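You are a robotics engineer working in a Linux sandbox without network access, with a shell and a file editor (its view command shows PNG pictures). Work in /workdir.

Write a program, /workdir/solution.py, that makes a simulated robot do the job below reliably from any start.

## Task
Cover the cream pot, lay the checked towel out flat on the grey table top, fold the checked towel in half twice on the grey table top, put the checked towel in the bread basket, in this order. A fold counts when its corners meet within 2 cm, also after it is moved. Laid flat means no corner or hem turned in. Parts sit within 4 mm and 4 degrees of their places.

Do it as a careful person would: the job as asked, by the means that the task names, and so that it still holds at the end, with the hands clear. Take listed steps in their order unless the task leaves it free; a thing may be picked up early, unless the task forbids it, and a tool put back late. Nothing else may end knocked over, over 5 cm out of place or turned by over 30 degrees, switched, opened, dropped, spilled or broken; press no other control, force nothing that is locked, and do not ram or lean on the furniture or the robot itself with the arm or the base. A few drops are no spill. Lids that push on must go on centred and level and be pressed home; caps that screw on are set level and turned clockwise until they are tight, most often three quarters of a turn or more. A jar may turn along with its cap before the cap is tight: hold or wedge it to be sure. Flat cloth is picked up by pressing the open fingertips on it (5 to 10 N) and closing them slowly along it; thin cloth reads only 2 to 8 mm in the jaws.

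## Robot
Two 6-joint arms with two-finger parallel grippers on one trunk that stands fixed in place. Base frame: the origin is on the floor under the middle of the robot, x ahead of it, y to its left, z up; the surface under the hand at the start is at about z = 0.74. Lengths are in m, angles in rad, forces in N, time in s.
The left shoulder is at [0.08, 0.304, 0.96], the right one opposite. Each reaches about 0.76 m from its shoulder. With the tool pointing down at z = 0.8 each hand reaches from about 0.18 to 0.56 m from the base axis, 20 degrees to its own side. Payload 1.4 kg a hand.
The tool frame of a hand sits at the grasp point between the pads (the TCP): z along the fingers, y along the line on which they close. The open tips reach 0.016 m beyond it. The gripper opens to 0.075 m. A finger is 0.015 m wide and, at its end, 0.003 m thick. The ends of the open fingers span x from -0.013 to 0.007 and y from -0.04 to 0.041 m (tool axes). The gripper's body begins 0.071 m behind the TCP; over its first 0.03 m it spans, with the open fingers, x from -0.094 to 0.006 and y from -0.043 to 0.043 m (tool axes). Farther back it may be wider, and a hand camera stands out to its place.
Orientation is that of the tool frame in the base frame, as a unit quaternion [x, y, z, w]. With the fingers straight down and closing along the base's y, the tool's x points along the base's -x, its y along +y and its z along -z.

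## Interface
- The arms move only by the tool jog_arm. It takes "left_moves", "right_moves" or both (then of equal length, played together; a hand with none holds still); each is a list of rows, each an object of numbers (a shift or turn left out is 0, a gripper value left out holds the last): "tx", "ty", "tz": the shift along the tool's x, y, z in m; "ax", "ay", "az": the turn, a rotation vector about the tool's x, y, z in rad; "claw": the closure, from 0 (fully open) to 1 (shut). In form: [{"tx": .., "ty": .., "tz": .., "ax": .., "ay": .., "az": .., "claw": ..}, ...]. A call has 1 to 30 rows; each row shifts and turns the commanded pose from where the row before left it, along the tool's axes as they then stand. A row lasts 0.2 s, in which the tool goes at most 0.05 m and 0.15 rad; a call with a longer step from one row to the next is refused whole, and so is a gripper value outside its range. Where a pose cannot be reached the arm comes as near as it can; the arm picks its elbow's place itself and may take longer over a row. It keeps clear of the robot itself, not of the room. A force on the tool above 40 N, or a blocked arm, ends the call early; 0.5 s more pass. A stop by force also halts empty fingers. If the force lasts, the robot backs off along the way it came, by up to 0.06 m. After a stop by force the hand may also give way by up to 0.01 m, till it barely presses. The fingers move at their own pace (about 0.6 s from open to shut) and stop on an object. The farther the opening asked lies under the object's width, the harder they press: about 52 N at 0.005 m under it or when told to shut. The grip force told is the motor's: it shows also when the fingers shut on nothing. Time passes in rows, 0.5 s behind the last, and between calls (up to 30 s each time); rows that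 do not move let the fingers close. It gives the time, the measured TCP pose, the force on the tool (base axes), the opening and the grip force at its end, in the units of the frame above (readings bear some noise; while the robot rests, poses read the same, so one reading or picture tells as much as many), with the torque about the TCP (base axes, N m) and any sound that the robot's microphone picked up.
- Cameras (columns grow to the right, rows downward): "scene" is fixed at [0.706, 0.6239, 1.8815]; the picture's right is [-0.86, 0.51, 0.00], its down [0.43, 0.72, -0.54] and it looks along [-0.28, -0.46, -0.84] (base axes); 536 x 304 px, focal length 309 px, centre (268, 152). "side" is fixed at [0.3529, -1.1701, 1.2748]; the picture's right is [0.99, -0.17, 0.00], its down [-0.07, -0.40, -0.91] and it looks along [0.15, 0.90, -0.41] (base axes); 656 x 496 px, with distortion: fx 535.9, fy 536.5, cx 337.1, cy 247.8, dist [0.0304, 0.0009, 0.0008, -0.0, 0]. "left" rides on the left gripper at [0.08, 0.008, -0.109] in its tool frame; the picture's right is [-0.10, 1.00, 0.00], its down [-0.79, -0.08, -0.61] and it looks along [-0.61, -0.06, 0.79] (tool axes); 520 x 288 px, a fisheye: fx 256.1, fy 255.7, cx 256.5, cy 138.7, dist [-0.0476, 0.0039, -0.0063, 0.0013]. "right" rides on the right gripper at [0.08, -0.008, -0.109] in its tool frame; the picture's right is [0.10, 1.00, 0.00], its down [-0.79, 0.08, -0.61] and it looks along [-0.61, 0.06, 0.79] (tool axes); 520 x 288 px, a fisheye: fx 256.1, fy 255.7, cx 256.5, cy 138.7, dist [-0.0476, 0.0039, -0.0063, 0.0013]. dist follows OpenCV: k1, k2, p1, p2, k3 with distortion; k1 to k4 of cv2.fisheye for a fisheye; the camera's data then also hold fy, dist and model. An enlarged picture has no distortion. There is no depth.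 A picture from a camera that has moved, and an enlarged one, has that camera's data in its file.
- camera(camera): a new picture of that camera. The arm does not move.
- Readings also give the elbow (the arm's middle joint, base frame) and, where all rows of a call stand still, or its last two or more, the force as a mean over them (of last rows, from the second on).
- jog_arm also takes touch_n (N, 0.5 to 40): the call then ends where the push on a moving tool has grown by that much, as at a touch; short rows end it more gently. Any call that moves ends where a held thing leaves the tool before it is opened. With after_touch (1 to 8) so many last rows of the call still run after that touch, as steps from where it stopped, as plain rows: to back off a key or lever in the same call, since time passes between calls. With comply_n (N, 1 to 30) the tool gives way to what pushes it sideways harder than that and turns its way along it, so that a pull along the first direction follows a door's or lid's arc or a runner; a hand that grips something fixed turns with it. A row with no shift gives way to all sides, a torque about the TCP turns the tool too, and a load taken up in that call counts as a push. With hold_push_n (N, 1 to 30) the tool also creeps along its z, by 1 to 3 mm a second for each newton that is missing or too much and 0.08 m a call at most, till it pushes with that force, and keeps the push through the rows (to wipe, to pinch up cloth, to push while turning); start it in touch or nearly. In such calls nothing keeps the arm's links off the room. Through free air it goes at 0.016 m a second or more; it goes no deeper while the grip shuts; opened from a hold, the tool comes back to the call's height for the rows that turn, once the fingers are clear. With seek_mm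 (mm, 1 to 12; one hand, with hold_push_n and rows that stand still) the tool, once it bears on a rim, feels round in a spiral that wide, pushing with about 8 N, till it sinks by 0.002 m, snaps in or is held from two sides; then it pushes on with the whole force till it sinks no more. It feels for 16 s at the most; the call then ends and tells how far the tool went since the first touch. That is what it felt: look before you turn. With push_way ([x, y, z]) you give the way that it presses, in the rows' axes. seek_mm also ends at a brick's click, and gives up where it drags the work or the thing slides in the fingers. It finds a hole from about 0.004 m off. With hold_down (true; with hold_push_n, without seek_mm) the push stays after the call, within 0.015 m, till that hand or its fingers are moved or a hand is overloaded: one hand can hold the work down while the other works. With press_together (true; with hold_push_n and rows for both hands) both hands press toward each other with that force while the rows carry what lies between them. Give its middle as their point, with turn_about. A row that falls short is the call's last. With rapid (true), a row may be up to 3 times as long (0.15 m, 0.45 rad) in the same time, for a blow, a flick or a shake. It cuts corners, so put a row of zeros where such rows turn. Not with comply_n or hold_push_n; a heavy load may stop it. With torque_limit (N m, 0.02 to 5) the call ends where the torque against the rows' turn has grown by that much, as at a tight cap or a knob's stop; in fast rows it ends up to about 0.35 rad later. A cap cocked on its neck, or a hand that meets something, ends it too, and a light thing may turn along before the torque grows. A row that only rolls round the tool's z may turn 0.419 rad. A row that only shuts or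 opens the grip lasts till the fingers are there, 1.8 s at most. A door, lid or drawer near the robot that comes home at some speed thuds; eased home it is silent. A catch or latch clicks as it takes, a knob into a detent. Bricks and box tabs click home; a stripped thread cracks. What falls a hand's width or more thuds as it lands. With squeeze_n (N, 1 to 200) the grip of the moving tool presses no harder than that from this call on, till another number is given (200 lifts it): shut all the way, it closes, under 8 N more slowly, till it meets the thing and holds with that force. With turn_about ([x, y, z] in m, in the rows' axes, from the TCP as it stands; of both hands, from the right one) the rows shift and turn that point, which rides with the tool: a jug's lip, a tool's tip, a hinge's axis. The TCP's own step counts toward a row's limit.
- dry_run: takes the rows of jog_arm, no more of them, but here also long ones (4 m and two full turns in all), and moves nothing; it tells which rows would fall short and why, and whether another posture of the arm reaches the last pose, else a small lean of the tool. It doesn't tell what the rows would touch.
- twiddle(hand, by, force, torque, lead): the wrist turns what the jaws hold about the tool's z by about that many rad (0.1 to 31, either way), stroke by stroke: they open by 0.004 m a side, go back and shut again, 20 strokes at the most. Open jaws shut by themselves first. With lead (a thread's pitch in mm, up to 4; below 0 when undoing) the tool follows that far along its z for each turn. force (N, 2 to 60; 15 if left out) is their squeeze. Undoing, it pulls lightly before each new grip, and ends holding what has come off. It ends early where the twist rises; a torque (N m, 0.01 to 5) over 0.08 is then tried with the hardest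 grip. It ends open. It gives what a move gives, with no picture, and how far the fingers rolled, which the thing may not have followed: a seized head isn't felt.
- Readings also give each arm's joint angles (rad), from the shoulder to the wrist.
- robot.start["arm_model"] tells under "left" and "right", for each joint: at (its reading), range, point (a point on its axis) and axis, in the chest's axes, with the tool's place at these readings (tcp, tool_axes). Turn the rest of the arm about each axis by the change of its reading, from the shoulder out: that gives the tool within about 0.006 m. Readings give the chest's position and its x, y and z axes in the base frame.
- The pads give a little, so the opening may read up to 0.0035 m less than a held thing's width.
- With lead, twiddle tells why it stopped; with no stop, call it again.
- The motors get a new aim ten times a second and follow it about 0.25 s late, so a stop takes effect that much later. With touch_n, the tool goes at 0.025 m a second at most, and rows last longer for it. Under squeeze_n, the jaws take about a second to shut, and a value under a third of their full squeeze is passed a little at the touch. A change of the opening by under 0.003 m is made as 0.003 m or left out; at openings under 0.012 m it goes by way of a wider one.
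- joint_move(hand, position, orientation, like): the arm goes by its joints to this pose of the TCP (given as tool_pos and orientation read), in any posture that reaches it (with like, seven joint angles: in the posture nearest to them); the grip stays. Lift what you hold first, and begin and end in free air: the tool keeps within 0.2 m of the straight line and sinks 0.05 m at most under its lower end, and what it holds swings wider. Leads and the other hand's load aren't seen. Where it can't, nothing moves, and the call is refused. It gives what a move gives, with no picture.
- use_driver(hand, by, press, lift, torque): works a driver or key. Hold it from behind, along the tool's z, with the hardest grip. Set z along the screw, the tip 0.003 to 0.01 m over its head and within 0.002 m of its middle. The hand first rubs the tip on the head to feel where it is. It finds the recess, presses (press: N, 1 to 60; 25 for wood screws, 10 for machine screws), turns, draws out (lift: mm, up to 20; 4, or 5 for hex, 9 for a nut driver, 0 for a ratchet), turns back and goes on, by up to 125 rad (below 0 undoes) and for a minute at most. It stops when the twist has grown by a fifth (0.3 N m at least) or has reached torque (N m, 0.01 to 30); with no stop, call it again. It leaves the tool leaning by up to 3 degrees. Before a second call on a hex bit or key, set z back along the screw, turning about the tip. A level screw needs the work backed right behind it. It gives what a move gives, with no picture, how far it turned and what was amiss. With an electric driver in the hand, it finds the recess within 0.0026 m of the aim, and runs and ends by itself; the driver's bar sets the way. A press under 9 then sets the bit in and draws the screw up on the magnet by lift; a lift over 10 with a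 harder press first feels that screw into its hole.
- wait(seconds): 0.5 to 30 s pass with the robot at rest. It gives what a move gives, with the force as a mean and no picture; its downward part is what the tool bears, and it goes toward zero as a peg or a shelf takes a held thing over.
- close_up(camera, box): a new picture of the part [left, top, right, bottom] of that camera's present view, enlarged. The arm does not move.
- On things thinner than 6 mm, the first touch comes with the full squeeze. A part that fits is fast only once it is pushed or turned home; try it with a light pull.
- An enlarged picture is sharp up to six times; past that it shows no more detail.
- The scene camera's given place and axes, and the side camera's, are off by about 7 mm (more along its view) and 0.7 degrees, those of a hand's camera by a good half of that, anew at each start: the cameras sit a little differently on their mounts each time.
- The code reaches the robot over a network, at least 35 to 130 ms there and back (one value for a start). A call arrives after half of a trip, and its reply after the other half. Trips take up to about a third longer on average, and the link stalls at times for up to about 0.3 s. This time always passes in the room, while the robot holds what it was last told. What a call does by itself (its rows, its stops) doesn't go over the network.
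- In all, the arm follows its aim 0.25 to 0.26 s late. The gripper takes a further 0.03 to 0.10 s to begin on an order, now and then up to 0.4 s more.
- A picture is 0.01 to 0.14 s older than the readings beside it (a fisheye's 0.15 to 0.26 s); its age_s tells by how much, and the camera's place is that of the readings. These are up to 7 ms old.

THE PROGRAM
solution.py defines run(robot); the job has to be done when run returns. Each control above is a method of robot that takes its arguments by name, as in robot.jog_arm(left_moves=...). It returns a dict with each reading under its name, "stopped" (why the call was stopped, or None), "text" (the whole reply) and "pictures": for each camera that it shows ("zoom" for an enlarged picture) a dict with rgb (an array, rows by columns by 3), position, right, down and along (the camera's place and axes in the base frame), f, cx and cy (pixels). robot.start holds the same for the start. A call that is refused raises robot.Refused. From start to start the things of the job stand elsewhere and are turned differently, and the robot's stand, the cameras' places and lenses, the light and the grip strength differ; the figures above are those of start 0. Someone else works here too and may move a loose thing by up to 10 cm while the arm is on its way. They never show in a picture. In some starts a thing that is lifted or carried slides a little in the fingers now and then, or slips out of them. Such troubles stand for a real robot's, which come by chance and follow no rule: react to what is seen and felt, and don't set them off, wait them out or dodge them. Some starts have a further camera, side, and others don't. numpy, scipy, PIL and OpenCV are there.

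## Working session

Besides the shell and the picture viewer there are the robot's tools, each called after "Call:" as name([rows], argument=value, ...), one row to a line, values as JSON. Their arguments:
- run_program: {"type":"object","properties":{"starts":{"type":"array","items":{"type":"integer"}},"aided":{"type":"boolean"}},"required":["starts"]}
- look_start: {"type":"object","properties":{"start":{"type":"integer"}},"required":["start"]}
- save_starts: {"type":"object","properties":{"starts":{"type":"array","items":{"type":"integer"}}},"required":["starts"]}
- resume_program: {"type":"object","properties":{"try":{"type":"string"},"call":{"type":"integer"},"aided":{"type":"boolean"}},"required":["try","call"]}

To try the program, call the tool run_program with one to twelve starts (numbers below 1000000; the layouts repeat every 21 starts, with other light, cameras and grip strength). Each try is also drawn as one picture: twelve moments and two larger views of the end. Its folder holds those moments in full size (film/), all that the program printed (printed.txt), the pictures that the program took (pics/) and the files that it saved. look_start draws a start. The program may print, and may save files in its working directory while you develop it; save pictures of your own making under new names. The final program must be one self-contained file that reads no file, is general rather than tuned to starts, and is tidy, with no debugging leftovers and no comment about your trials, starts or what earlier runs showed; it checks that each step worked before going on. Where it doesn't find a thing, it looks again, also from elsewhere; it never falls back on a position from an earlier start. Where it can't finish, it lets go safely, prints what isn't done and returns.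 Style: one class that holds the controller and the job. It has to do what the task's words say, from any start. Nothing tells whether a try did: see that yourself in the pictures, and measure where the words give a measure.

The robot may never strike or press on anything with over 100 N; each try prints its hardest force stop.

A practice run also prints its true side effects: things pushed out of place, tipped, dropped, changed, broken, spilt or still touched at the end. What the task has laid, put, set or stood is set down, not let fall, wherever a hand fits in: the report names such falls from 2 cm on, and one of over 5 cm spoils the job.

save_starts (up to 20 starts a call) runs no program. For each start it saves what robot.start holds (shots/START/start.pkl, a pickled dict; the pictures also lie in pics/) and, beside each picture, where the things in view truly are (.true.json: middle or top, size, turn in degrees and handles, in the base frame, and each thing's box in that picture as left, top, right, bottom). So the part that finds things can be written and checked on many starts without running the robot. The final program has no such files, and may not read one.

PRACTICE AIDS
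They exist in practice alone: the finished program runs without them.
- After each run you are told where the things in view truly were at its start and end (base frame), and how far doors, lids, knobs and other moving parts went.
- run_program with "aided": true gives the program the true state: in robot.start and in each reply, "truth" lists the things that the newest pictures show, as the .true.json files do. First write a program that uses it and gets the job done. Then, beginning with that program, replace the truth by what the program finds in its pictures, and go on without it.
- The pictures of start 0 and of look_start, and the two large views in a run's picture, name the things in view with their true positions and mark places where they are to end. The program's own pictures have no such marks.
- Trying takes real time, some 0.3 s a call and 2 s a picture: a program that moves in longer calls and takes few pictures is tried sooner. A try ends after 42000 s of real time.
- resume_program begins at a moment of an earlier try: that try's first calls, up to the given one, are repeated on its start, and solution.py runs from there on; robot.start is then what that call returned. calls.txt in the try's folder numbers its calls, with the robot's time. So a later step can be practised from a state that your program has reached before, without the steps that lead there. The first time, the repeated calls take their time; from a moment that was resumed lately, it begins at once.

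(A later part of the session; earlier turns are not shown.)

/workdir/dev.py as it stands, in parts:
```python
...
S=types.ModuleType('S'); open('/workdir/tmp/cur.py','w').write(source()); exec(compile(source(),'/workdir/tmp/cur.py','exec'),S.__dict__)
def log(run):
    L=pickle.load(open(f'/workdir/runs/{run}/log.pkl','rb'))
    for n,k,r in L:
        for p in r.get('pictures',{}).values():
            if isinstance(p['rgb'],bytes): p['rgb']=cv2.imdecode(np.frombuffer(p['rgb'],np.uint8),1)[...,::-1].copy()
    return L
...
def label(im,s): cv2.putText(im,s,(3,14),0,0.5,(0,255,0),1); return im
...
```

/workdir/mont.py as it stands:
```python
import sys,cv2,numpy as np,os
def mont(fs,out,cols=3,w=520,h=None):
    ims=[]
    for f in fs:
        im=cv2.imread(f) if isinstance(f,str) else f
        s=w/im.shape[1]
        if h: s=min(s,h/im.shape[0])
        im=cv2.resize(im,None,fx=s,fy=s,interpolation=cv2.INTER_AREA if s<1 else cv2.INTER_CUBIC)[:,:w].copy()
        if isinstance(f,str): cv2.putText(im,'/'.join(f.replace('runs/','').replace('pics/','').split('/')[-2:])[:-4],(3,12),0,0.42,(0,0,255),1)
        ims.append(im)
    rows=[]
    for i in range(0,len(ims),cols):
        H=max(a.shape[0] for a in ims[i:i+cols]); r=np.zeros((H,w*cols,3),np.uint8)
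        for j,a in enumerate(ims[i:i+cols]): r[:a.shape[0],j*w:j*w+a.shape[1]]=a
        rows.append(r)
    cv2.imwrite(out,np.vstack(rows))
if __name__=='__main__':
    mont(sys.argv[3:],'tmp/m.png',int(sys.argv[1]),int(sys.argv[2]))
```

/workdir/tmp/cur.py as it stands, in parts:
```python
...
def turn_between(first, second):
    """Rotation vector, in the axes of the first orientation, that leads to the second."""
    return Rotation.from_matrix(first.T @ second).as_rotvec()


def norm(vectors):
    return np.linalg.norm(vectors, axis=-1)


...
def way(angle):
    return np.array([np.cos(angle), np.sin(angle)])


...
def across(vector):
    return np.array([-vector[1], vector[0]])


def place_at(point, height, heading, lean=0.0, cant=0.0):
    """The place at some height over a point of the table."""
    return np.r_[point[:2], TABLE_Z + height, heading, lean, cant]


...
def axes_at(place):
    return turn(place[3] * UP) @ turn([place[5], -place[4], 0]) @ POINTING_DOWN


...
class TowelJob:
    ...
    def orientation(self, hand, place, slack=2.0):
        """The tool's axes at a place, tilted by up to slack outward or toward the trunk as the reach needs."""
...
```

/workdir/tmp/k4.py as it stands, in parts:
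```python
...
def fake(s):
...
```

View /workdir/tmp/m.png

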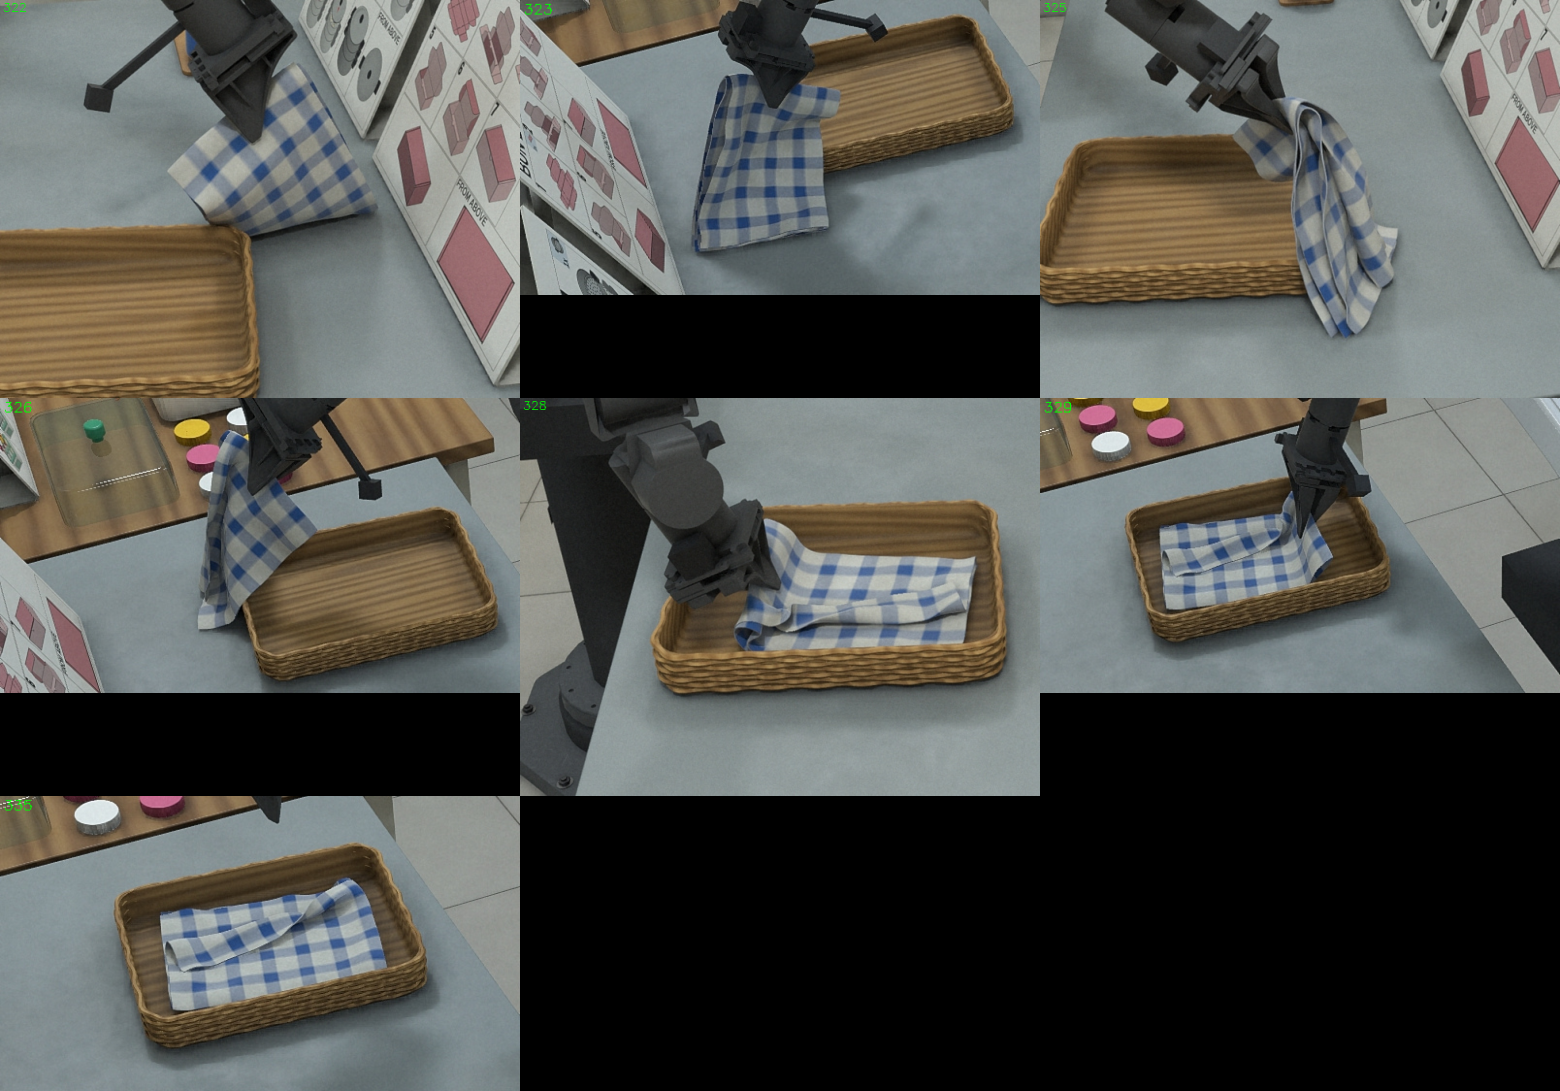

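```bash
cd /workdir && for s in 153 156 157 158 160 166; do echo == $s; grep -E "FOLDED|drawn|scooped|TROUBLE|DONE" runs/067_start$s/out.txt | cut -c1-250 | tail -12; done; cat tmp/k7.py; cat tmp/g4.py
```

```text
== 153
[519 829s 6209r] FOLDED 0.527 [10.  10.3] WORST 25 GAP [[11, -10, 4], [-16, -19, 32], [25, -454, -20], [2, 463, -8]]
[559 885s 6689r] shot2 drawn gaps [[3, -5, -1], [-12, -16, 29], [17, 9, -31], [-2, 2, 1]] at [[541, 267, 741], [524, 258, 772], [536, 274, 743], [538, 272, 742]] [[435, 78, 769]]
[568 894s 6743r] FOLDED 0.266 [15.9 10.4] WORST 20 GAP [[4, -5, -1], [-12, -16, 29], [18, 8, -31], [-2, 3, 1]]
[581 917s 6822r] TROUBLE a move fell short (stopped in row 11 (right hand): the force on the tool changed by as much as was asked; the commanded pose now lies on the row's line, as far along as the tool got)
== 156
[417 666s 4841r] FOLDED 0.523 [10.1 16.4] WORST 7 GAP [[5, 0, 2], [3, -6, 6], [-1, -466, -1], [3, 472, -3]]
[462 725s 5300r] shot2 drawn gaps [[7, -13, 4], [0, -11, 7], [10, -4, -14], [-3, 2, 11]] at [[535, 262, 745], [525, 266, 759], [525, 277, 752], [528, 275, 741]] [[436, 76, 771]]
[471 734s 5337r] FOLDED 0.263 [12.9 13.6] WORST 19 GAP [[7, -13, 4], [0, -12, 6], [10, -4, -14], [-3, 3, 12]]
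[485 758s 5401r] scooped 0.0034
[489 764s 5473r] shot2 drawn gaps [[7, -14, 2], [0, -6, 8], [10, -14, -15], [-3, 6, 9]] at [[708, -256, 743], [698, -242, 758], [698, -236, 750], [701, -242, 741]] [[574, -311, 880]]
[492 767s 5518r] shot2 drawn gaps [[-11, -11, 0], [-8, -3, 6], [-4, -11, -16], [1, 3, 10]] at [[622, -528, 741], [626, -517, 757], [634, -514, 751], [633, -517, 741]] [[512, -490, 887]]
[495 770s 5561r] shot2 drawn gaps [[-9, -5, 2], [-8, 2, 7], [-6, -13, -17], [5, 6, 12]] at [[497, -531, 748], [503, -518, 765], [511, -520, 758], [506, -526, 746]] [[340, -422, 779]]
[500 776s 5606r] FOLDED 0.278 [15.4 17. ] WORST 18 GAP [[-9, -5, 2], [-9, 2, 7], [-5, -13, -17], [5, 6, 12]]
[509 790s 5642r] DONE
== 157
[255 405s 2560r] FOLDED 0.526 [ 7. 18.] WORST 9 GAP [[8, -3, 5], [9, -3, 0], [1, -474, 5], [-2, 474, 0]]
[294 462s 3177r] shot2 drawn gaps [[10, -8, -3], [4, -11, 0], [5, 2, -5], [1, 1, 2]] at [[540, 267, 742], [535, 265, 747], [531, 276, 747], [530, 275, 745]] [[434, 81, 762]]
[302 472s 3218r] FOLDED 0.267 [10.6 16.4] WORST 13 GAP [[10, -7, -3], [4, -11, 1], [5, 2, -6], [1, 2, 2]]
[316 497s 3321r] scooped 0.0033
[320 503s 3438r] shot2 drawn gaps [[13, -3, -1], [6, -4, 1], [8, -2, -4], [-1, 3, 2]] at [[630, -164, 741], [622, -162, 745], [616, -158, 744], [617, -161, 742]] [[541, -278, 876]]
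[323 506s 3483r] shot2 drawn gaps [[-4, -12, 1], [-3, -4, 3], [-4, -9, -3], [3, 1, 1]] at [[680, -512, 742], [684, -503, 745], [687, -499, 742], [684, -500, 741]] [[566, -474, 896]]
[326 510s 3528r] shot2 drawn gaps [[-3, -8, -1], [-4, -1, 1], [-1, -11, -3], [2, 4, 1]] at [[580, -511, 749], [581, -500, 752], [585, -499, 751], [583, -503, 750]] [[380, -482, 774]]
[331 516s 3569r] FOLDED 0.276 [12.1 15.5] WORST 13 GAP [[-3, -8, -1], [-4, -1, 1], [-1, -11, -3], [2, 4, 1]]
[340 531s 3603r] DONE
[404 658s 4521r] TROUBLE the towel's corner is not in view
[466 777s 5400r] TROUBLE the towel's corner is not in view
== 158
[247 388s 2452r] FOLDED 0.52 [11.2 18. ] WORST 6 GAP [[2, -4, 1], [2, -6, 0], [7, -475, 0], [-7, 477, 1]]
[286 452s 3111r] shot2 drawn gaps [[7, -11, -1], [-1, -12, -1], [11, -2, -4], [-3, 3, 4]] at [[546, 260, 742], [535, 262, 746], [536, 274, 747], [539, 271, 743]] [[434, 77, 771]]
[295 463s 3181r] FOLDED 0.272 [15.1 13.7] WORST 16 GAP [[7, -11, -1], [-2, -11, -1], [12, -2, -4], [-3, 2, 4]]
[309 489s 3305r] scooped 0.0032
[313 496s 3446r] shot2 drawn gaps [[12, -7, 0], [2, -7, 2], [15, -2, -6], [-5, 2, 4]] at [[651, -298, 741], [636, -296, 747], [634, -289, 745], [639, -291, 741]] [[560, -402, 877]]
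[316 499s 3493r] shot2 drawn gaps [[-13, -8, 0], [-6, 1, 6], [-10, -14, -6], [3, 5, 0]] at [[636, -675, 741], [646, -661, 747], [652, -662, 741], [649, -667, 741]] [[553, -601, 898]]
[319 502s 3548r] shot2 drawn gaps [[-7, -6, 0], [-6, 2, 2], [-1, -14, -4], [0, 6, 2]] at [[558, -634, 749], [559, -620, 753], [565, -622, 751], [565, -628, 749]] [[370, -582, 773]]
[324 509s 3584r] FOLDED 0.285 [17.2 19.8] WORST 14 GAP [[-6, -6, 0], [-6, 2, 2], [-1, -14, -4], [1, 6, 2]]
[333 524s 3617r] DONE
[398 650s 4615r] TROUBLE the towel's corner is not in view
== 160
[312 473s 3364r] FOLDED 0.258 [11.1  4.6] WORST 15 GAP [[7, -13, 3], [3, -7, -2], [0, -4, -3], [4, -2, 8]]
[325 498s 3445r] TROUBLE a move fell short (stopped in row 10 (right hand): the force on the tool changed by as much as was asked; the commanded pose now lies on the row's line, as far along as the tool got)
[369 577s 4055r] TROUBLE a move fell short (out of reach)
[554 890s 6216r] FOLDED 0.529 [ 9.7 11.8] WORST 6 GAP [[2, -5, 3], [6, -2, 4], [-3, -475, -7], [-1, 472, 6]]
[599 954s 6807r] shot2 drawn gaps [[5, -9, -2], [4, -8, 5], [-1, -1, -11], [2, 0, 4]] at [[493, 266, 743], [494, 267, 754], [490, 275, 749], [488, 275, 745]] [[384, 78, 769]]
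[608 965s 6860r] FOLDED 0.258 [13.8  5.2] WORST 11 GAP [[5, -9, -1], [4, -9, 5], [-1, 0, -10], [2, 0, 4]]
[622 990s 6963r] scooped 0.0033
[626 996s 7061r] shot2 drawn gaps [[7, -9, 2], [1, 2, 7], [4, -14, -9], [2, 3, 4]] at [[672, -269, 743], [668, -255, 752], [667, -257, 745], [665, -260, 741]] [[560, -340, 876]]
[629 1000s 7103r] shot2 drawn gaps [[-11, -8, 0], [1, -1, 5], [-17, -6, -8], [5, -1, 3]] at [[585, -569, 741], [602, -563, 749], [601, -562, 744], [596, -561, 741]] [[490, -519, 892]]
[632 1003s 7155r] shot2 drawn gaps [[-11, -3, 1], [-4, 0, 9], [-10, -4, -14], [3, 1, 6]] at [[466, -557, 750], [476, -553, 764], [480, -553, 755], [477, -554, 749]] [[323, -442, 778]]
[637 1010s 7211r] FOLDED 0.28 [10.8 20.9] WORST 15 GAP [[-10, -3, 1], [-4, 0, 9], [-10, -4, -14], [4, 1, 6]]
[646 1024s 7247r] DONE
== 166
[247 382s 2489r] FOLDED 0.529 [11.8 12.4] WORST 4 GAP [[4, 2, 1], [3, 0, 4], [-1, -471, -3], [2, 473, 0]]
[286 438s 3097r] shot2 drawn gaps [[2, -9, 1], [1, -3, 5], [7, -9, -5], [-6, 3, 1]] at [[500, 261, 745], [493, 270, 750], [492, 273, 745], [498, 270, 744]] [[390, 77, 768]]
[295 448s 3152r] FOLDED 0.262 [15.1  7. ] WORST 15 GAP [[2, -9, 0], [1, -4, 6], [7, -9, -6], [-6, 4, 0]]
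[309 474s 3275r] scooped 0.003
[313 481s 3400r] shot2 drawn gaps [[5, -11, 2], [1, 0, 4], [11, -14, -2], [-7, 3, 0]] at [[656, -329, 743], [645, -315, 745], [644, -315, 741], [651, -318, 741]] [[534, -388, 880]]
[316 484s 3451r] shot2 drawn gaps [[-11, -6, 0], [1, -1, 1], [-13, -14, -1], [1, 9, 0]] at [[570, -628, 741], [583, -614, 742], [582, -613, 741], [581, -622, 741]] [[483, -573, 903]]
[319 487s 3508r] shot2 drawn gaps [[-10, -2, 0], [-1, 1, 6], [-14, -15, -5], [5, 12, -1]] at [[467, -612, 749], [481, -597, 754], [482, -598, 748], [477, -610, 749]] [[307, -515, 775]]
[324 494s 3554r] FOLDED 0.286 [21.7 17.7] WORST 21 GAP [[-10, -2, 0], [-2, 1, 6], [-13, -15, -5], [5, 12, -1]]
[333 508s 3589r] DONE
[379 593s 4344r] TROUBLE the towel lies out of reach
[428 685s 5147r] TROUBLE the towel lies out of reach
[477 775s 5908r] TROUBLE the towel lies out of reach
import sys,traceback,time; sys.path.insert(0,'.'); sys.path.insert(0,'tmp')
from k4 import *
from k9 import parts
from scipy.spatial.distance import cdist
body=np.vstack([v[::2] for v in parts(.04).values()])
for s in map(int,sys.argv[1:]) if sys.argv[1:] else [k for k in range(21) if k!=3]:
    J=fake(s); bad=[]; info=[]
    if os.environ.get('ST'): J.steepest=float(os.environ['ST'])
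    def rect(m,u,a,b):
        d=S.GRID-m; k=(abs(d@u)<a)&(abs(d@S.across(u))<b); return N(seen=k|True,blue=0,area=1,mask=k,points=S.GRID[k],weave=k*1j,corners=[],colours=np.zeros(3))
    def t(name,seen,f):
        J.towel_in=lambda v:seen; J.place={h:S.place_at([0.3,.3*S.SIDE[h]],.28,0) for h in S.HANDS}; J.aimed={h:J.command(h,J.place[h]) for h in S.HANDS}
        try: return f()
        except (RuntimeError,ValueError) as e:
            fr=[q.name for q in traceback.extract_tb(e.__traceback__)][2:]; bad.append(f'{name}/{"/".join(q for q in fr if q not in("move","<listcomp>","command"))}: {str(e)}')
    J.same_corner=lambda t,c:c; J.pose=lambda h:J.aimed[h]
    J.reach_of=lambda t,p,d:((t.points-p)[abs((t.points-p)@S.across(d))<.02]@d).max(); J.level=lambda h:0; J.phase_of=lambda *a:np.exp(1.33j); J.mapped=lambda *a:(0,True); J.miss=lambda *a:0.; J.opening=lambda h:.003; J.blueness=lambda v:0; J.checked=lambda t,*a:t; J.find_basket=lambda v:True
    J.last=None; fo=J.follow; J.gap=9; J.marks={}
    def off(h):
        o=J.orientation(h,J.place[h]); return 9 if o is None else round(float(S.norm(S.turn_between(o,S.axes_at(J.place[h])))),2)
    def note(*a):
        if a[0] in('setting','pinched'): J.marks.setdefault(a[0],[]).append({h:(J.place[h].copy(),off(h)) for h in (a[1:] if a[0]=='setting' else a[1])})
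        if a[0]=='shot2' and a[1] in('tilted','hangs'): J.marks.setdefault(a[1],[]).append([off(h) for h in S.HANDS])
        if a[0]=='scooped': J.marks['scoop']=(J.place['right'][[0,1,3]].round(2).tolist(),J.so)
    J.note=note
    def follow(paths,claw=None,**k):
        for i in range(len(next(iter(paths.values())))):
            P=[(lambda p:p[0]+body@p[1].T)(paths[h][i] if h in paths else J.aimed[h]) for h in S.HANDS]; J.gap=min(J.gap,cdist(*P).min())
        fo(paths,claw,**k)
        if np.all(claw==0.47): J.so=off('right')
    J.follow=follow; u=S.way(J.table_turn)
    flat=rect(J.spot(-.173,J.centre),u,.165,.236); t('f1',flat,lambda:J.fold_lengthwise(flat))
    e=J.marks['setting'][0]; m=(e['left'][0]+e['right'][0])[:2]/2+.058*u
    if os.environ.get('M'): m=np.array(eval(os.environ['M']))
    strip=rect(m,u,.086,.24); J.gap=9; J.marks={}; t('f2',strip,lambda:J.fold_across(strip)); gap=J.gap
    end,o=J.marks['setting'][-1]['left'] if len(J.marks.get('setting',[]))>1 else (np.zeros(6),9)
    v=S.way(end[3]); mid=end[:2]-.058*v+.11*S.across(v); C=J.on_table(np.array([mid+.0825*a*v+.1175*b*S.across(v) for a,b in S.SIGNS]))
    info+=['strip',m.round(2),'tilt',J.marks.get('tilted'),J.marks.get('hangs',[[0]])[0][0],'end',end[[0,1,3]].round(2),o,'xt',C[:,0].min().round(3),C[:,0].max().round(3),'ytmax',C[:,1].max().round(2),'gap',round(gap,3)]
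    pack=rect(mid,v,.086,.122); t('basket',pack,lambda:J.put_in_basket(pack))
    print(s,J.table_middle.round(2),*info,J.marks.get('scoop'),*[b for b in bad if 'does not lie in the b' not in b],sorted(set(map(str,J.jumps)))[:3],flush=True)
def pairs(C): return [mm(C[a]-C[b]) for a,b in ((0,3),(1,2),(0,1),(2,3))]
def watch(J,R):
    base=J.note
    def note(*a):
        if a[0]=='folded':
            towel=a[1]; C=fresh(J,R); R.say('FOLDED',round(towel.area,3),(a[2]*1000).round(1),'GAP',pairs(C),'OUT',mm(R.th['checked towel']['corners']))
            dev_zoom(J,'scene',at_height(towel.points.mean(0),.75),.27 if towel.area>.4 else .17); return
        if a[0]=='ridge':
            for h in a[1:]: J.look(h)
            R.say('RIDGE',[round(J.opening(h),4) for h in a[1:]],[J.fingertips(h) for h in a[1:]]); R.towel(); return
        if a[0]=='shot2':
            R.say(*a); H=[J.fingertips(h) for h in HANDS if J.holds(h)]
            if H:
                P=np.mean(H,0); P[2]=(P[2]+.74)/2
                for cam in ('side','scene'):
                    if cam in R.start['pictures']: dev_zoom(J,cam,P,.2)
            R.say('  gaps',pairs(fresh(J,R)),[J.fingertips(h) for h in HANDS if J.holds(h)]); return
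        base(*a)
    J.note=note
def experiment(R):
    J,s=restore(R); watch(J,R)
    t=J.overlook(J.on_table(np.array([.4,0]))[1])
    if t.area>.7: t=J.fold_lengthwise(t)
    if t.area>.4: t=J.fold_across(t)
    if V.get('stop'): return
    J.put_in_basket(t)
```

```bash
cd /workdir; cat dev.py | head -70
```

```text
"""offline helpers"""
import glob,pickle,json,sys,os,types,numpy as np,cv2
from mont import mont
np.set_printoptions(precision=4,suppress=True,linewidth=200)
def source(): return ''.join(open(f).read() for f in sorted(glob.glob('/workdir/src/[0-9]*.py')))
S=types.ModuleType('S'); open('/workdir/tmp/cur.py','w').write(source()); exec(compile(source(),'/workdir/tmp/cur.py','exec'),S.__dict__)
def log(run):
    L=pickle.load(open(f'/workdir/runs/{run}/log.pkl','rb'))
    for n,k,r in L:
        for p in r.get('pictures',{}).values():
            if isinstance(p['rgb'],bytes): p['rgb']=cv2.imdecode(np.frombuffer(p['rgb'],np.uint8),1)[...,::-1].copy()
    return L
def job(start): return S.TowelJob(types.SimpleNamespace(start=start,Refused=ValueError))
def truth(s):
    th={}
    for f in glob.glob(f'/workdir/shots/{s%21}/pics/*.true.json')+glob.glob(f'/workdir/shots/{s%21+21}/pics/*.true.json'):
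        for t in json.load(open(f))['things']: th[t['name']]=t
    return th
def rect(c,size,yaw,z):
    a=np.radians(yaw); R=np.array([[np.cos(a),-np.sin(a)],[np.sin(a),np.cos(a)]])
    C=np.array([[-1,-1],[1,-1],[1,1],[-1,1],[-1,-1]])*np.array(size[:2])/2@R.T+c[:2]
    P=np.vstack([np.linspace(C[i],C[i+1],40) for i in range(4)]); return np.c_[P,np.full(len(P),z)]
def draw(v,pts=(),k=1,col=(0,0,255),r=1,im=None):
    if im is None: im=cv2.resize(v['rgb'][...,::-1],None,fx=k,fy=k,interpolation=cv2.INTER_CUBIC).copy()
    for P in pts:
        for u in S.project(v,np.reshape(P,(-1,3))):
            if abs(u).max()<1e4: cv2.circle(im,(int((u[0]+.5)*k),int((u[1]+.5)*k)),r,col,-1)
    return im
def outlines(th):
    a=np.linspace(0,6.3,40); c=th['sour cream pot']['centre']; T=th['grey table top']; B=th['basket']; Sb=th['serving board']
    return np.c_[c[0]+.037*np.cos(a),c[1]+.037*np.sin(a),a*0+.803],rect(T['top'],T['size'],T['yaw'],.74),rect(B['top'],[.235,.305],B['yaw']+90,.785),rect(Sb['centre'],Sb['size'],Sb['yaw'],.748)
def replay(run):
    """job with calibration and all views {call: view}"""
    L=log(run); J=job(L[0][2]); V={}
    for i,(n,k,r) in enumerate(L):
        if 'left_tool_pos' in r: J.state=r
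        if n in('camera','close_up'): V[i]=J.view_of(k['camera'],r['pictures'].get('zoom') or r['pictures'][k['camera']])
    f=f'/workdir/runs/{run}/cal.pkl'
    if os.path.exists(f): J.joint_error,J.base_error,J.mount=pickle.load(open(f,'rb'))
    else:
        J.calibrate([v for v in V.values() if v['camera'] in S.HANDS and v.get('model')=='fisheye'][:12 if run<'014' else 16]); pickle.dump((J.joint_error,J.base_error,J.mount),open(f,'wb'))
    for v in V.values():
        if v['camera'] in S.HANDS: J.locate(v)
    return J,V,L
def heat(x,lo,hi): return cv2.applyColorMap(np.clip((np.nan_to_num(x,nan=lo)-lo)/(hi-lo)*255,0,255).astype(np.uint8),cv2.COLORMAP_JET)
def show_towel(t,k=2,pts=(),box=None,dots=()):
    im=np.clip(np.exp(t.colours)*140,0,255).astype(np.uint8)[...,::-1]*t.seen[...,None]
    c=t.points.mean(0); lo,hi=(np.array([c[0]-.23,c[1]-.33]),np.array([c[0]+.23,c[1]+.33])) if box is None else map(np.array,box)
    i0=np.maximum(((lo-S.GRID[0,0])/S.CELL).astype(int),0); i1=((hi-S.GRID[0,0])/S.CELL).astype(int)
    cut=lambda a:cv2.resize(a[i0[0]:i1[0],i0[1]:i1[1]],None,fx=k,fy=k,interpolation=cv2.INTER_LINEAR)
    im=cut(im.astype(np.uint8)).copy(); m=cut(t.mask.astype(np.uint8)*255)>127; im[m^S.ndimage.binary_erosion(m)]=(0,255,255)
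    px=lambda p:tuple((((np.array(p[:2])-S.GRID[0,0])/S.CELL-i0+.5)*k).astype(int)[::-1].tolist())
    for c in t.corners: cv2.circle(im,px(c.tip),4,(0,0,255),1); cv2.line(im,px(c.tip),px(c.tip+c.inward*.025),(0,0,255),2)
    for p in pts: cv2.drawMarker(im,px(p),(0,255,0),cv2.MARKER_TILTED_CROSS,9,2)
    for p in dots: cv2.circle(im,px(p),4,(255,0,255),-1)
    return im[::-1,::-1].copy()
def scene_job(run):
    J,V,L=replay(run); th={}
    for n,k,r in L:
        for t in r.get('truth',[]): th.setdefault(t['name'],t)
    T=th['grey table top']; J.table_middle=np.array(T['top'][:2]); J.table_turn=np.radians(T['yaw']+90); J.note=lambda *a:None
    J.pot=np.r_[J.spot(.05,.305),.803,0,0]; J.lid=J.pot.copy(); J.board_edge=.003
    B=th['basket']; J.basket=np.r_[B['top'][:2],np.radians(B['yaw']+90)]; J.centre=np.clip(J.on_table(np.array([.4,0]))[1],0.26,0.345)
    a=J.basket[2]-J.table_turn; J.basket_edge=J.on_table(J.basket)[1]+abs(np.sin(a))*0.15+np.cos(a)*0.1175
    return J,V,L
def corners_at(L,i):
    for n,k,r in L[i::-1]:
        for t in r.get('truth',[]):
            if t['name']=='checked towel': return np.array(t['own_corners'])
    return []
```

```bash
cd /workdir && cat > tmp/bk.py <<'EOF'
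import sys; sys.path.insert(0,'.')
from dev import *
ims=[]
for s,(lo,hi) in {157:(317,331),158:(310,324),166:(310,324),160:(623,637)}.items():
    L=log(f'067_start{s}'); row=[]
    for i,(n,k,r) in enumerate(L):
        if lo<=i<=hi and n=='close_up' and k['camera']=='scene':
            im=r['pictures']['zoom']['rgb'][...,::-1].copy(); row.append(label(im,f'{s}:{i}'))
    ims+=row[:4]; print(s,len(row))
mont(ims,'tmp/m.png',4,390)
EOF
OMP_NUM_THREADS=1 python3 tmp/bk.py; cat tmp/k4.py | head -40
```

```text
157 3
158 3
166 3
160 3
"""kinematic walk-through of the stations with a fake robot"""
import sys,traceback; sys.path.insert(0,'.')
from dev import *
L=log('014_start2'); N=types.SimpleNamespace
def fake(s):
    J=job(L[0][2]); th=truth(s); T=th['grey table top']; B=th['basket']; J.table_middle=np.array(T['top'][:2]); J.table_turn=np.radians(T['yaw']+90)
    J.basket=np.r_[B['top'][:2],np.radians(B['yaw']+90)]; a=J.basket[2]-J.table_turn; J.basket_edge=J.on_table(J.basket)[1]+abs(np.sin(a))*0.15+np.cos(a)*0.1175; J.centre=np.clip(J.on_table(np.array([.4,0]))[1],0.29,0.345); J.board_edge=.003; J.board=np.r_[J.spot(.05,.355),J.table_turn]; J.lane=max(-.17,J.abreast(.35)); J.inset2=.04; J.pot=np.r_[J.spot(.05,.305),.803,0,0]; J.lid=J.pot.copy()
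    J.jumps=[]; J.floor={}
    def follow(paths,claw=None,**k):
        for h,p in paths.items():
            for a,b in zip([J.aimed[h]]+p[:-1],p):
                j=S.norm(S.turn_between(a[1],b[1])); 
                if j>0.45 and len(p)>2: J.jumps.append((traceback.extract_stack()[-3].name,h,round(j,2),b[0].round(2).tolist()))
            J.aimed[h]=p[-1]
        if k.get('rapid'): J.rap=[(np.diff([q[0] for q in p],axis=0)*1000).round().tolist() for p in paths.values()]
    J.follow=follow; J.settle=lambda *a,**k:None; J.holds=lambda h:True; J.note=lambda *a:None; J.look=lambda *a:None; J.fingertips=lambda h:J.place[h][:3].copy()
    return J
if __name__=='__main__':
  for s in map(int,sys.argv[1:]) if sys.argv[1:] else (0,1,2,4,6,12,13,14,15):
    J=fake(s); C=lambda x,y,a:N(tip=J.spot(x,y),inward=S.way(a),likeness=1)
    def rectangle(x0,x1,y0,y1):
        T_=J.on_table(S.GRID); m=(T_[...,0]>x0)&(T_[...,0]<x1)&(T_[...,1]>y0)&(T_[...,1]<y1)
        return N(mask=m,points=S.GRID[m],weave=m*1j,corners=[C(x1,y1,-2.36),C(x1,y0,2.36),C(x0,y1,-.78),C(x0,y0,.78)])
    c=J.centre; flat=rectangle(-.338,-.008,c-.235,c+.235); bad=[]
    def t(name,seen,f):
        J.towel_in=lambda v:seen() if callable(seen) else seen; J.place={h:S.place_at([0.3,.3*S.SIDE[h]],.28,0) for h in S.HANDS}; J.aimed={h:J.command(h,J.place[h]) for h in S.HANDS}
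        try: return f()
        except (RuntimeError,ValueError) as e:
            fr=[q.name for q in traceback.extract_tb(e.__traceback__)][2:]; bad.append(f'{name}/{"/".join(q for q in fr if q not in("move","<listcomp>","command"))}: {str(e)[4:].replace(" hand cannot reach","")}')
    heap=rectangle(-.24,-.06,.35,.53); t('look',flat,lambda:J.overlook()); t('look2',flat,lambda:J.overlook(c-.35))
    J.same_corner=lambda t,c:c
    for A in S.HANDS:
        def tail(l):
            y=J.on_table(J.place[A])[1]; return rectangle(-.19,-.15,*sorted((y,y-S.SIDE[A]*l)))
        t('heap'+A,lambda:tail(.3),lambda:(J.take_corner(S.OTHER[A],(J.draw_out(A,S.HEAP_HANG),J.set_down(A))[0])))
        J.backward={h:0 for h in S.HANDS}
        t('rope'+A,lambda:tail(.44),lambda:(J.take_corner(S.OTHER[A],J.draw_out(A,S.CORNER_HANG)),J.stretch()))
    t('heap',heap,lambda:J.take_heap('left',heap))
    near=rectangle(max(-.338,.19-J.table_middle[0]),-.008,c-.235,c+.235)
    for far in (0,1): t(f'spread{far}',near,lambda:(J.take_hem(N(corners=dict(zip(S.HANDS,near.corners[2-2*far:])))),J.stretch(),J.spread(.445,far,False)))
```

View /workdir/tmp/m.png

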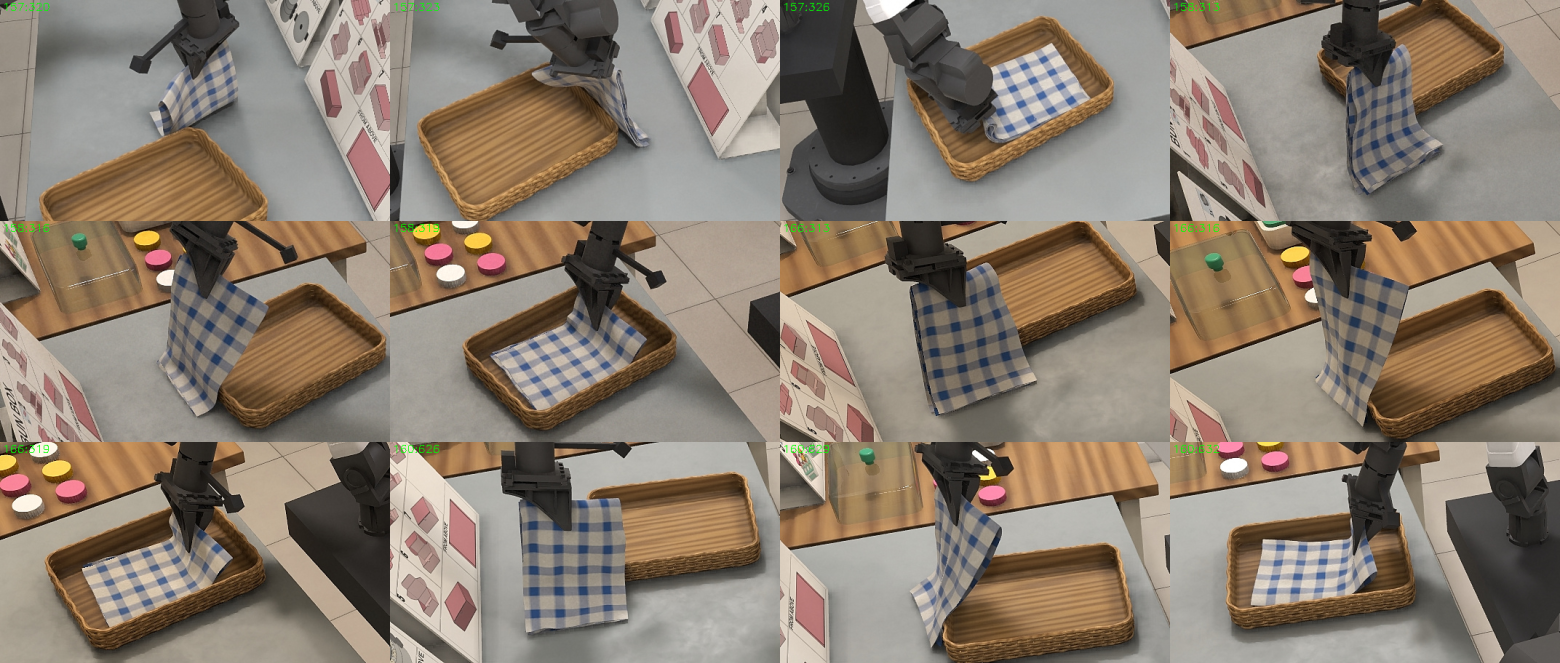

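```bash
cd /workdir && cat > tmp/k11.py <<'EOF'
import sys; sys.path.insert(0,'.'); sys.path.insert(0,'tmp')
from k4 import *
C=eval(sys.argv[1]) if sys.argv[1:] else ((0.12, 0.26, 0.12, 0.3, 0.4), (0.165, 0.12, 0.14, 0.1, 0.3), (0.165, 0, 0.15, -0.4, 0.3), (0.11, -0.06, 0.15, -1.1, 0.4),(0.02, -0.04, 0.11, -1.6, 0.5), (-0.07, 0, 0.03, -1.57, 0.4))
for s in range(21):
    if s==3: continue
    J=fake(s); a=S.way(J.basket[2]); out=[]
    for ahead,aside,h,hd,c in C:
        p=S.place_at(J.basket[:2]+ahead*a+aside*S.across(a),h,J.basket[2]+hd,0,c); o=J.orientation('right',p)
        if o is None: out.append('   none      '); continue
        x=-o[:,0]
        out.append('%4.2f/%5.2f/%4.2f'%(S.norm(S.turn_between(o,S.axes_at(p))),np.arcsin(x[2]),np.arcsin(o[2,1])))
    print('%2d'%s,J.basket.round(2),' '.join(out))
EOF
OMP_NUM_THREADS=1 python3 tmp/k11.py; grep -h -E "WORST|layout" runs/061_start*/out.txt | cut -c1-200 | grep -E "layout|FOLDED 0.2[789]|FOLDED 0.3"
```

```text
 0 [ 0.34 -0.36 -0.16] 0.08/ 0.07/0.42 0.10/ 0.10/0.31 0.00/-0.00/0.30 0.00/-0.00/0.40 0.00/-0.00/0.50 0.00/-0.00/0.40
 1 [ 0.45 -0.52 -0.24] 0.55/ 0.55/0.31 0.65/ 0.65/0.18 0.63/ 0.61/0.36 0.23/ 0.16/0.55 0.00/-0.00/0.50 0.00/-0.00/0.40
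 2 [ 0.48 -0.5  -0.1 ] 0.58/ 0.57/0.28 0.70/ 0.69/0.13 0.70/ 0.69/0.33 0.32/ 0.24/0.60 0.00/-0.00/0.50 0.00/-0.00/0.40
 4 [ 0.4  -0.69  0.3 ] 0.15/ 0.10/0.28 0.48/ 0.31/-0.06 0.78/ 0.66/-0.11 0.72/ 0.72/0.35 0.28/ 0.25/0.60 0.03/ 0.02/0.41
 5 [ 0.44 -0.52  0.02] 0.33/ 0.32/0.31 0.55/ 0.52/0.11 0.60/ 0.60/0.25 0.30/ 0.25/0.55 0.00/-0.00/0.50 0.00/-0.00/0.40
 6 [ 0.44 -0.4   0.38] 0.10/ 0.10/0.37 0.33/ 0.31/0.18 0.43/ 0.42/0.25 0.15/ 0.13/0.47 0.00/-0.00/0.50 0.00/-0.00/0.40
 7 [ 0.45 -0.52  0.07] 0.32/ 0.31/0.29 0.55/ 0.52/0.09 0.65/ 0.65/0.22 0.38/ 0.32/0.56 0.00/-0.00/0.50 0.00/-0.00/0.40
 8 [ 0.4  -0.69 -0.1 ] 0.43/ 0.37/0.18 0.70/ 0.60/-0.07 0.88/ 0.86/0.06 0.65/ 0.59/0.55 0.03/ 0.02/0.52 0.00/-0.00/0.40
 9 [ 0.41 -0.42 -0.05] 0.25/ 0.25/0.39 0.38/ 0.37/0.25 0.35/ 0.34/0.35 0.00/-0.00/0.40 0.00/-0.00/0.50 0.00/-0.00/0.40
10 [ 0.44 -0.45  0.4 ] 0.08/ 0.07/0.37 0.35/ 0.31/0.13 0.50/ 0.49/0.19 0.28/ 0.25/0.49 0.00/-0.00/0.50 0.00/-0.00/0.40
11 [ 0.44 -0.56  0.23] 0.18/ 0.16/0.31 0.48/ 0.41/0.04 0.65/ 0.63/0.11 0.48/ 0.45/0.51 0.00/-0.00/0.50 0.00/-0.00/0.40
12 [ 0.37 -0.44  0.14] 0.00/-0.00/0.40 0.18/ 0.17/0.26 0.25/ 0.25/0.30 0.00/-0.00/0.40 0.00/-0.00/0.50 0.00/-0.00/0.40
13 [ 0.39 -0.45 -0.1 ] 0.20/ 0.20/0.39 0.32/ 0.32/0.26 0.33/ 0.32/0.34 0.00/-0.00/0.40 0.00/-0.00/0.50 0.00/-0.00/0.40
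14 [ 0.41 -0.32 -0.03] 0.30/ 0.29/0.44 0.35/ 0.35/0.32 0.22/ 0.21/0.38 0.00/-0.00/0.40 0.00/-0.00/0.50 0.00/-0.00/0.40
15 [ 0.3 -0.4  0. ] 0.00/-0.00/0.40 0.00/-0.00/0.30 0.00/-0.00/0.30 0.00/-0.00/0.40 0.00/-0.00/0.50 0.63/-0.00/-0.22
16 [ 0.44 -0.32 -0.35] 0.55/ 0.51/0.52 0.48/ 0.45/0.41 0.25/ 0.21/0.43 0.00/-0.00/0.40 0.00/-0.00/0.50 0.00/-0.00/0.40
17 [ 0.44 -0.59 -0.23] 0.55/ 0.54/0.25 0.73/ 0.70/0.08 0.75/ 0.75/0.28 0.40/ 0.31/0.62 0.00/-0.00/0.50 0.00/-0.00/0.40
18 [ 0.34 -0.51 -0.16] 0.08/ 0.07/0.39 0.25/ 0.25/0.24 0.30/ 0.30/0.31 0.00/-0.00/0.40 0.00/-0.00/0.50 0.00/-0.00/0.40
19 [ 0.38 -0.51  0.02] 0.08/ 0.07/0.38 0.30/ 0.29/0.20 0.40/ 0.40/0.27 0.10/ 0.09/0.45 0.00/-0.00/0.50 0.00/-0.00/0.40
20 [ 0.41 -0.45  0.05] 0.20/ 0.20/0.37 0.37/ 0.37/0.21 0.40/ 0.40/0.31 0.05/ 0.04/0.43 0.00/-0.00/0.50 0.00/-0.00/0.40
[0 0s 0r] layout 0
[0 0s 0r] layout 2
[405 650s 5179r] FOLDED 0.276 [ 9.9 16.6] WORST 13 GAP [[-10, -4, 0], [-1, 3, 6], [-11, -6, -7], [2, -1, 1]]
[0 0s 0r] layout 4
[415 651s 5786r] FOLDED 0.299 [24.8 22.8] WORST 18 GAP [[9, 3, -1], [6, -1, -13], [-3, -11, 0], [6, 15, 12]]
[0 0s 0r] layout 5
[253 360s 2985r] FOLDED 0.271 [17.1 16.2] WORST 20 GAP [[6, 7, 5], [-17, 10, -6], [18, -3, -11], [5, 0, 22]]
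[282 403s 3346r] FOLDED 0.279 [15.9 14.5] WORST 16 GAP [[8, 0, 3], [0, 5, -1], [-2, -12, 0], [10, 7, 4]]
[0 0s 0r] layout 7
[435 673s 6056r] FOLDED 0.273 [10.1 15.2] WORST 11 GAP [[-7, -6, 0], [-2, 4, 4], [-8, -8, -6], [3, -2, 2]]
[0 0s 0r] layout 10
[0 0s 0r] layout 12
[463 743s 6149r] FOLDED 0.275 [10.6 18.6] WORST 12 GAP [[-7, -8, -6], [-5, -1, 0], [-3, -8, -7], [1, 1, 1]]
[0 0s 0r] layout 15
[0 0s 0r] layout 16
[282 412s 3413r] FOLDED 0.282 [14.5 19.8] WORST 14 GAP [[7, 1, 4], [8, 11, -7], [-5, -6, 0], [4, -4, 11]]
[0 0s 0r] layout 17
[432 704s 6461r] FOLDED 0.273 [16.7 12.1] WORST 44 GAP [[3, 2, 1], [-36, 11, -6], [43, -11, -3], [-4, 2, 10]]
[461 750s 6799r] FOLDED 0.289 [22.1 20. ] WORST 46 GAP [[2, -1, 1], [10, 30, -6], [-18, -42, -1], [10, 11, 8]]
[0 0s 0r] layout 19
[0 0s 0r] layout 20
[251 369s 3068r] FOLDED 0.27 [16.  10.5] WORST 22 GAP [[2, 10, 0], [-10, 11, -6], [14, -8, -4], [-2, 7, 10]]
[280 413s 3385r] FOLDED 0.29 [19. 19.] WORST 21 GAP [[8, 2, 1], [5, 8, -4], [-3, -16, -4], [6, 10, 9]]
```

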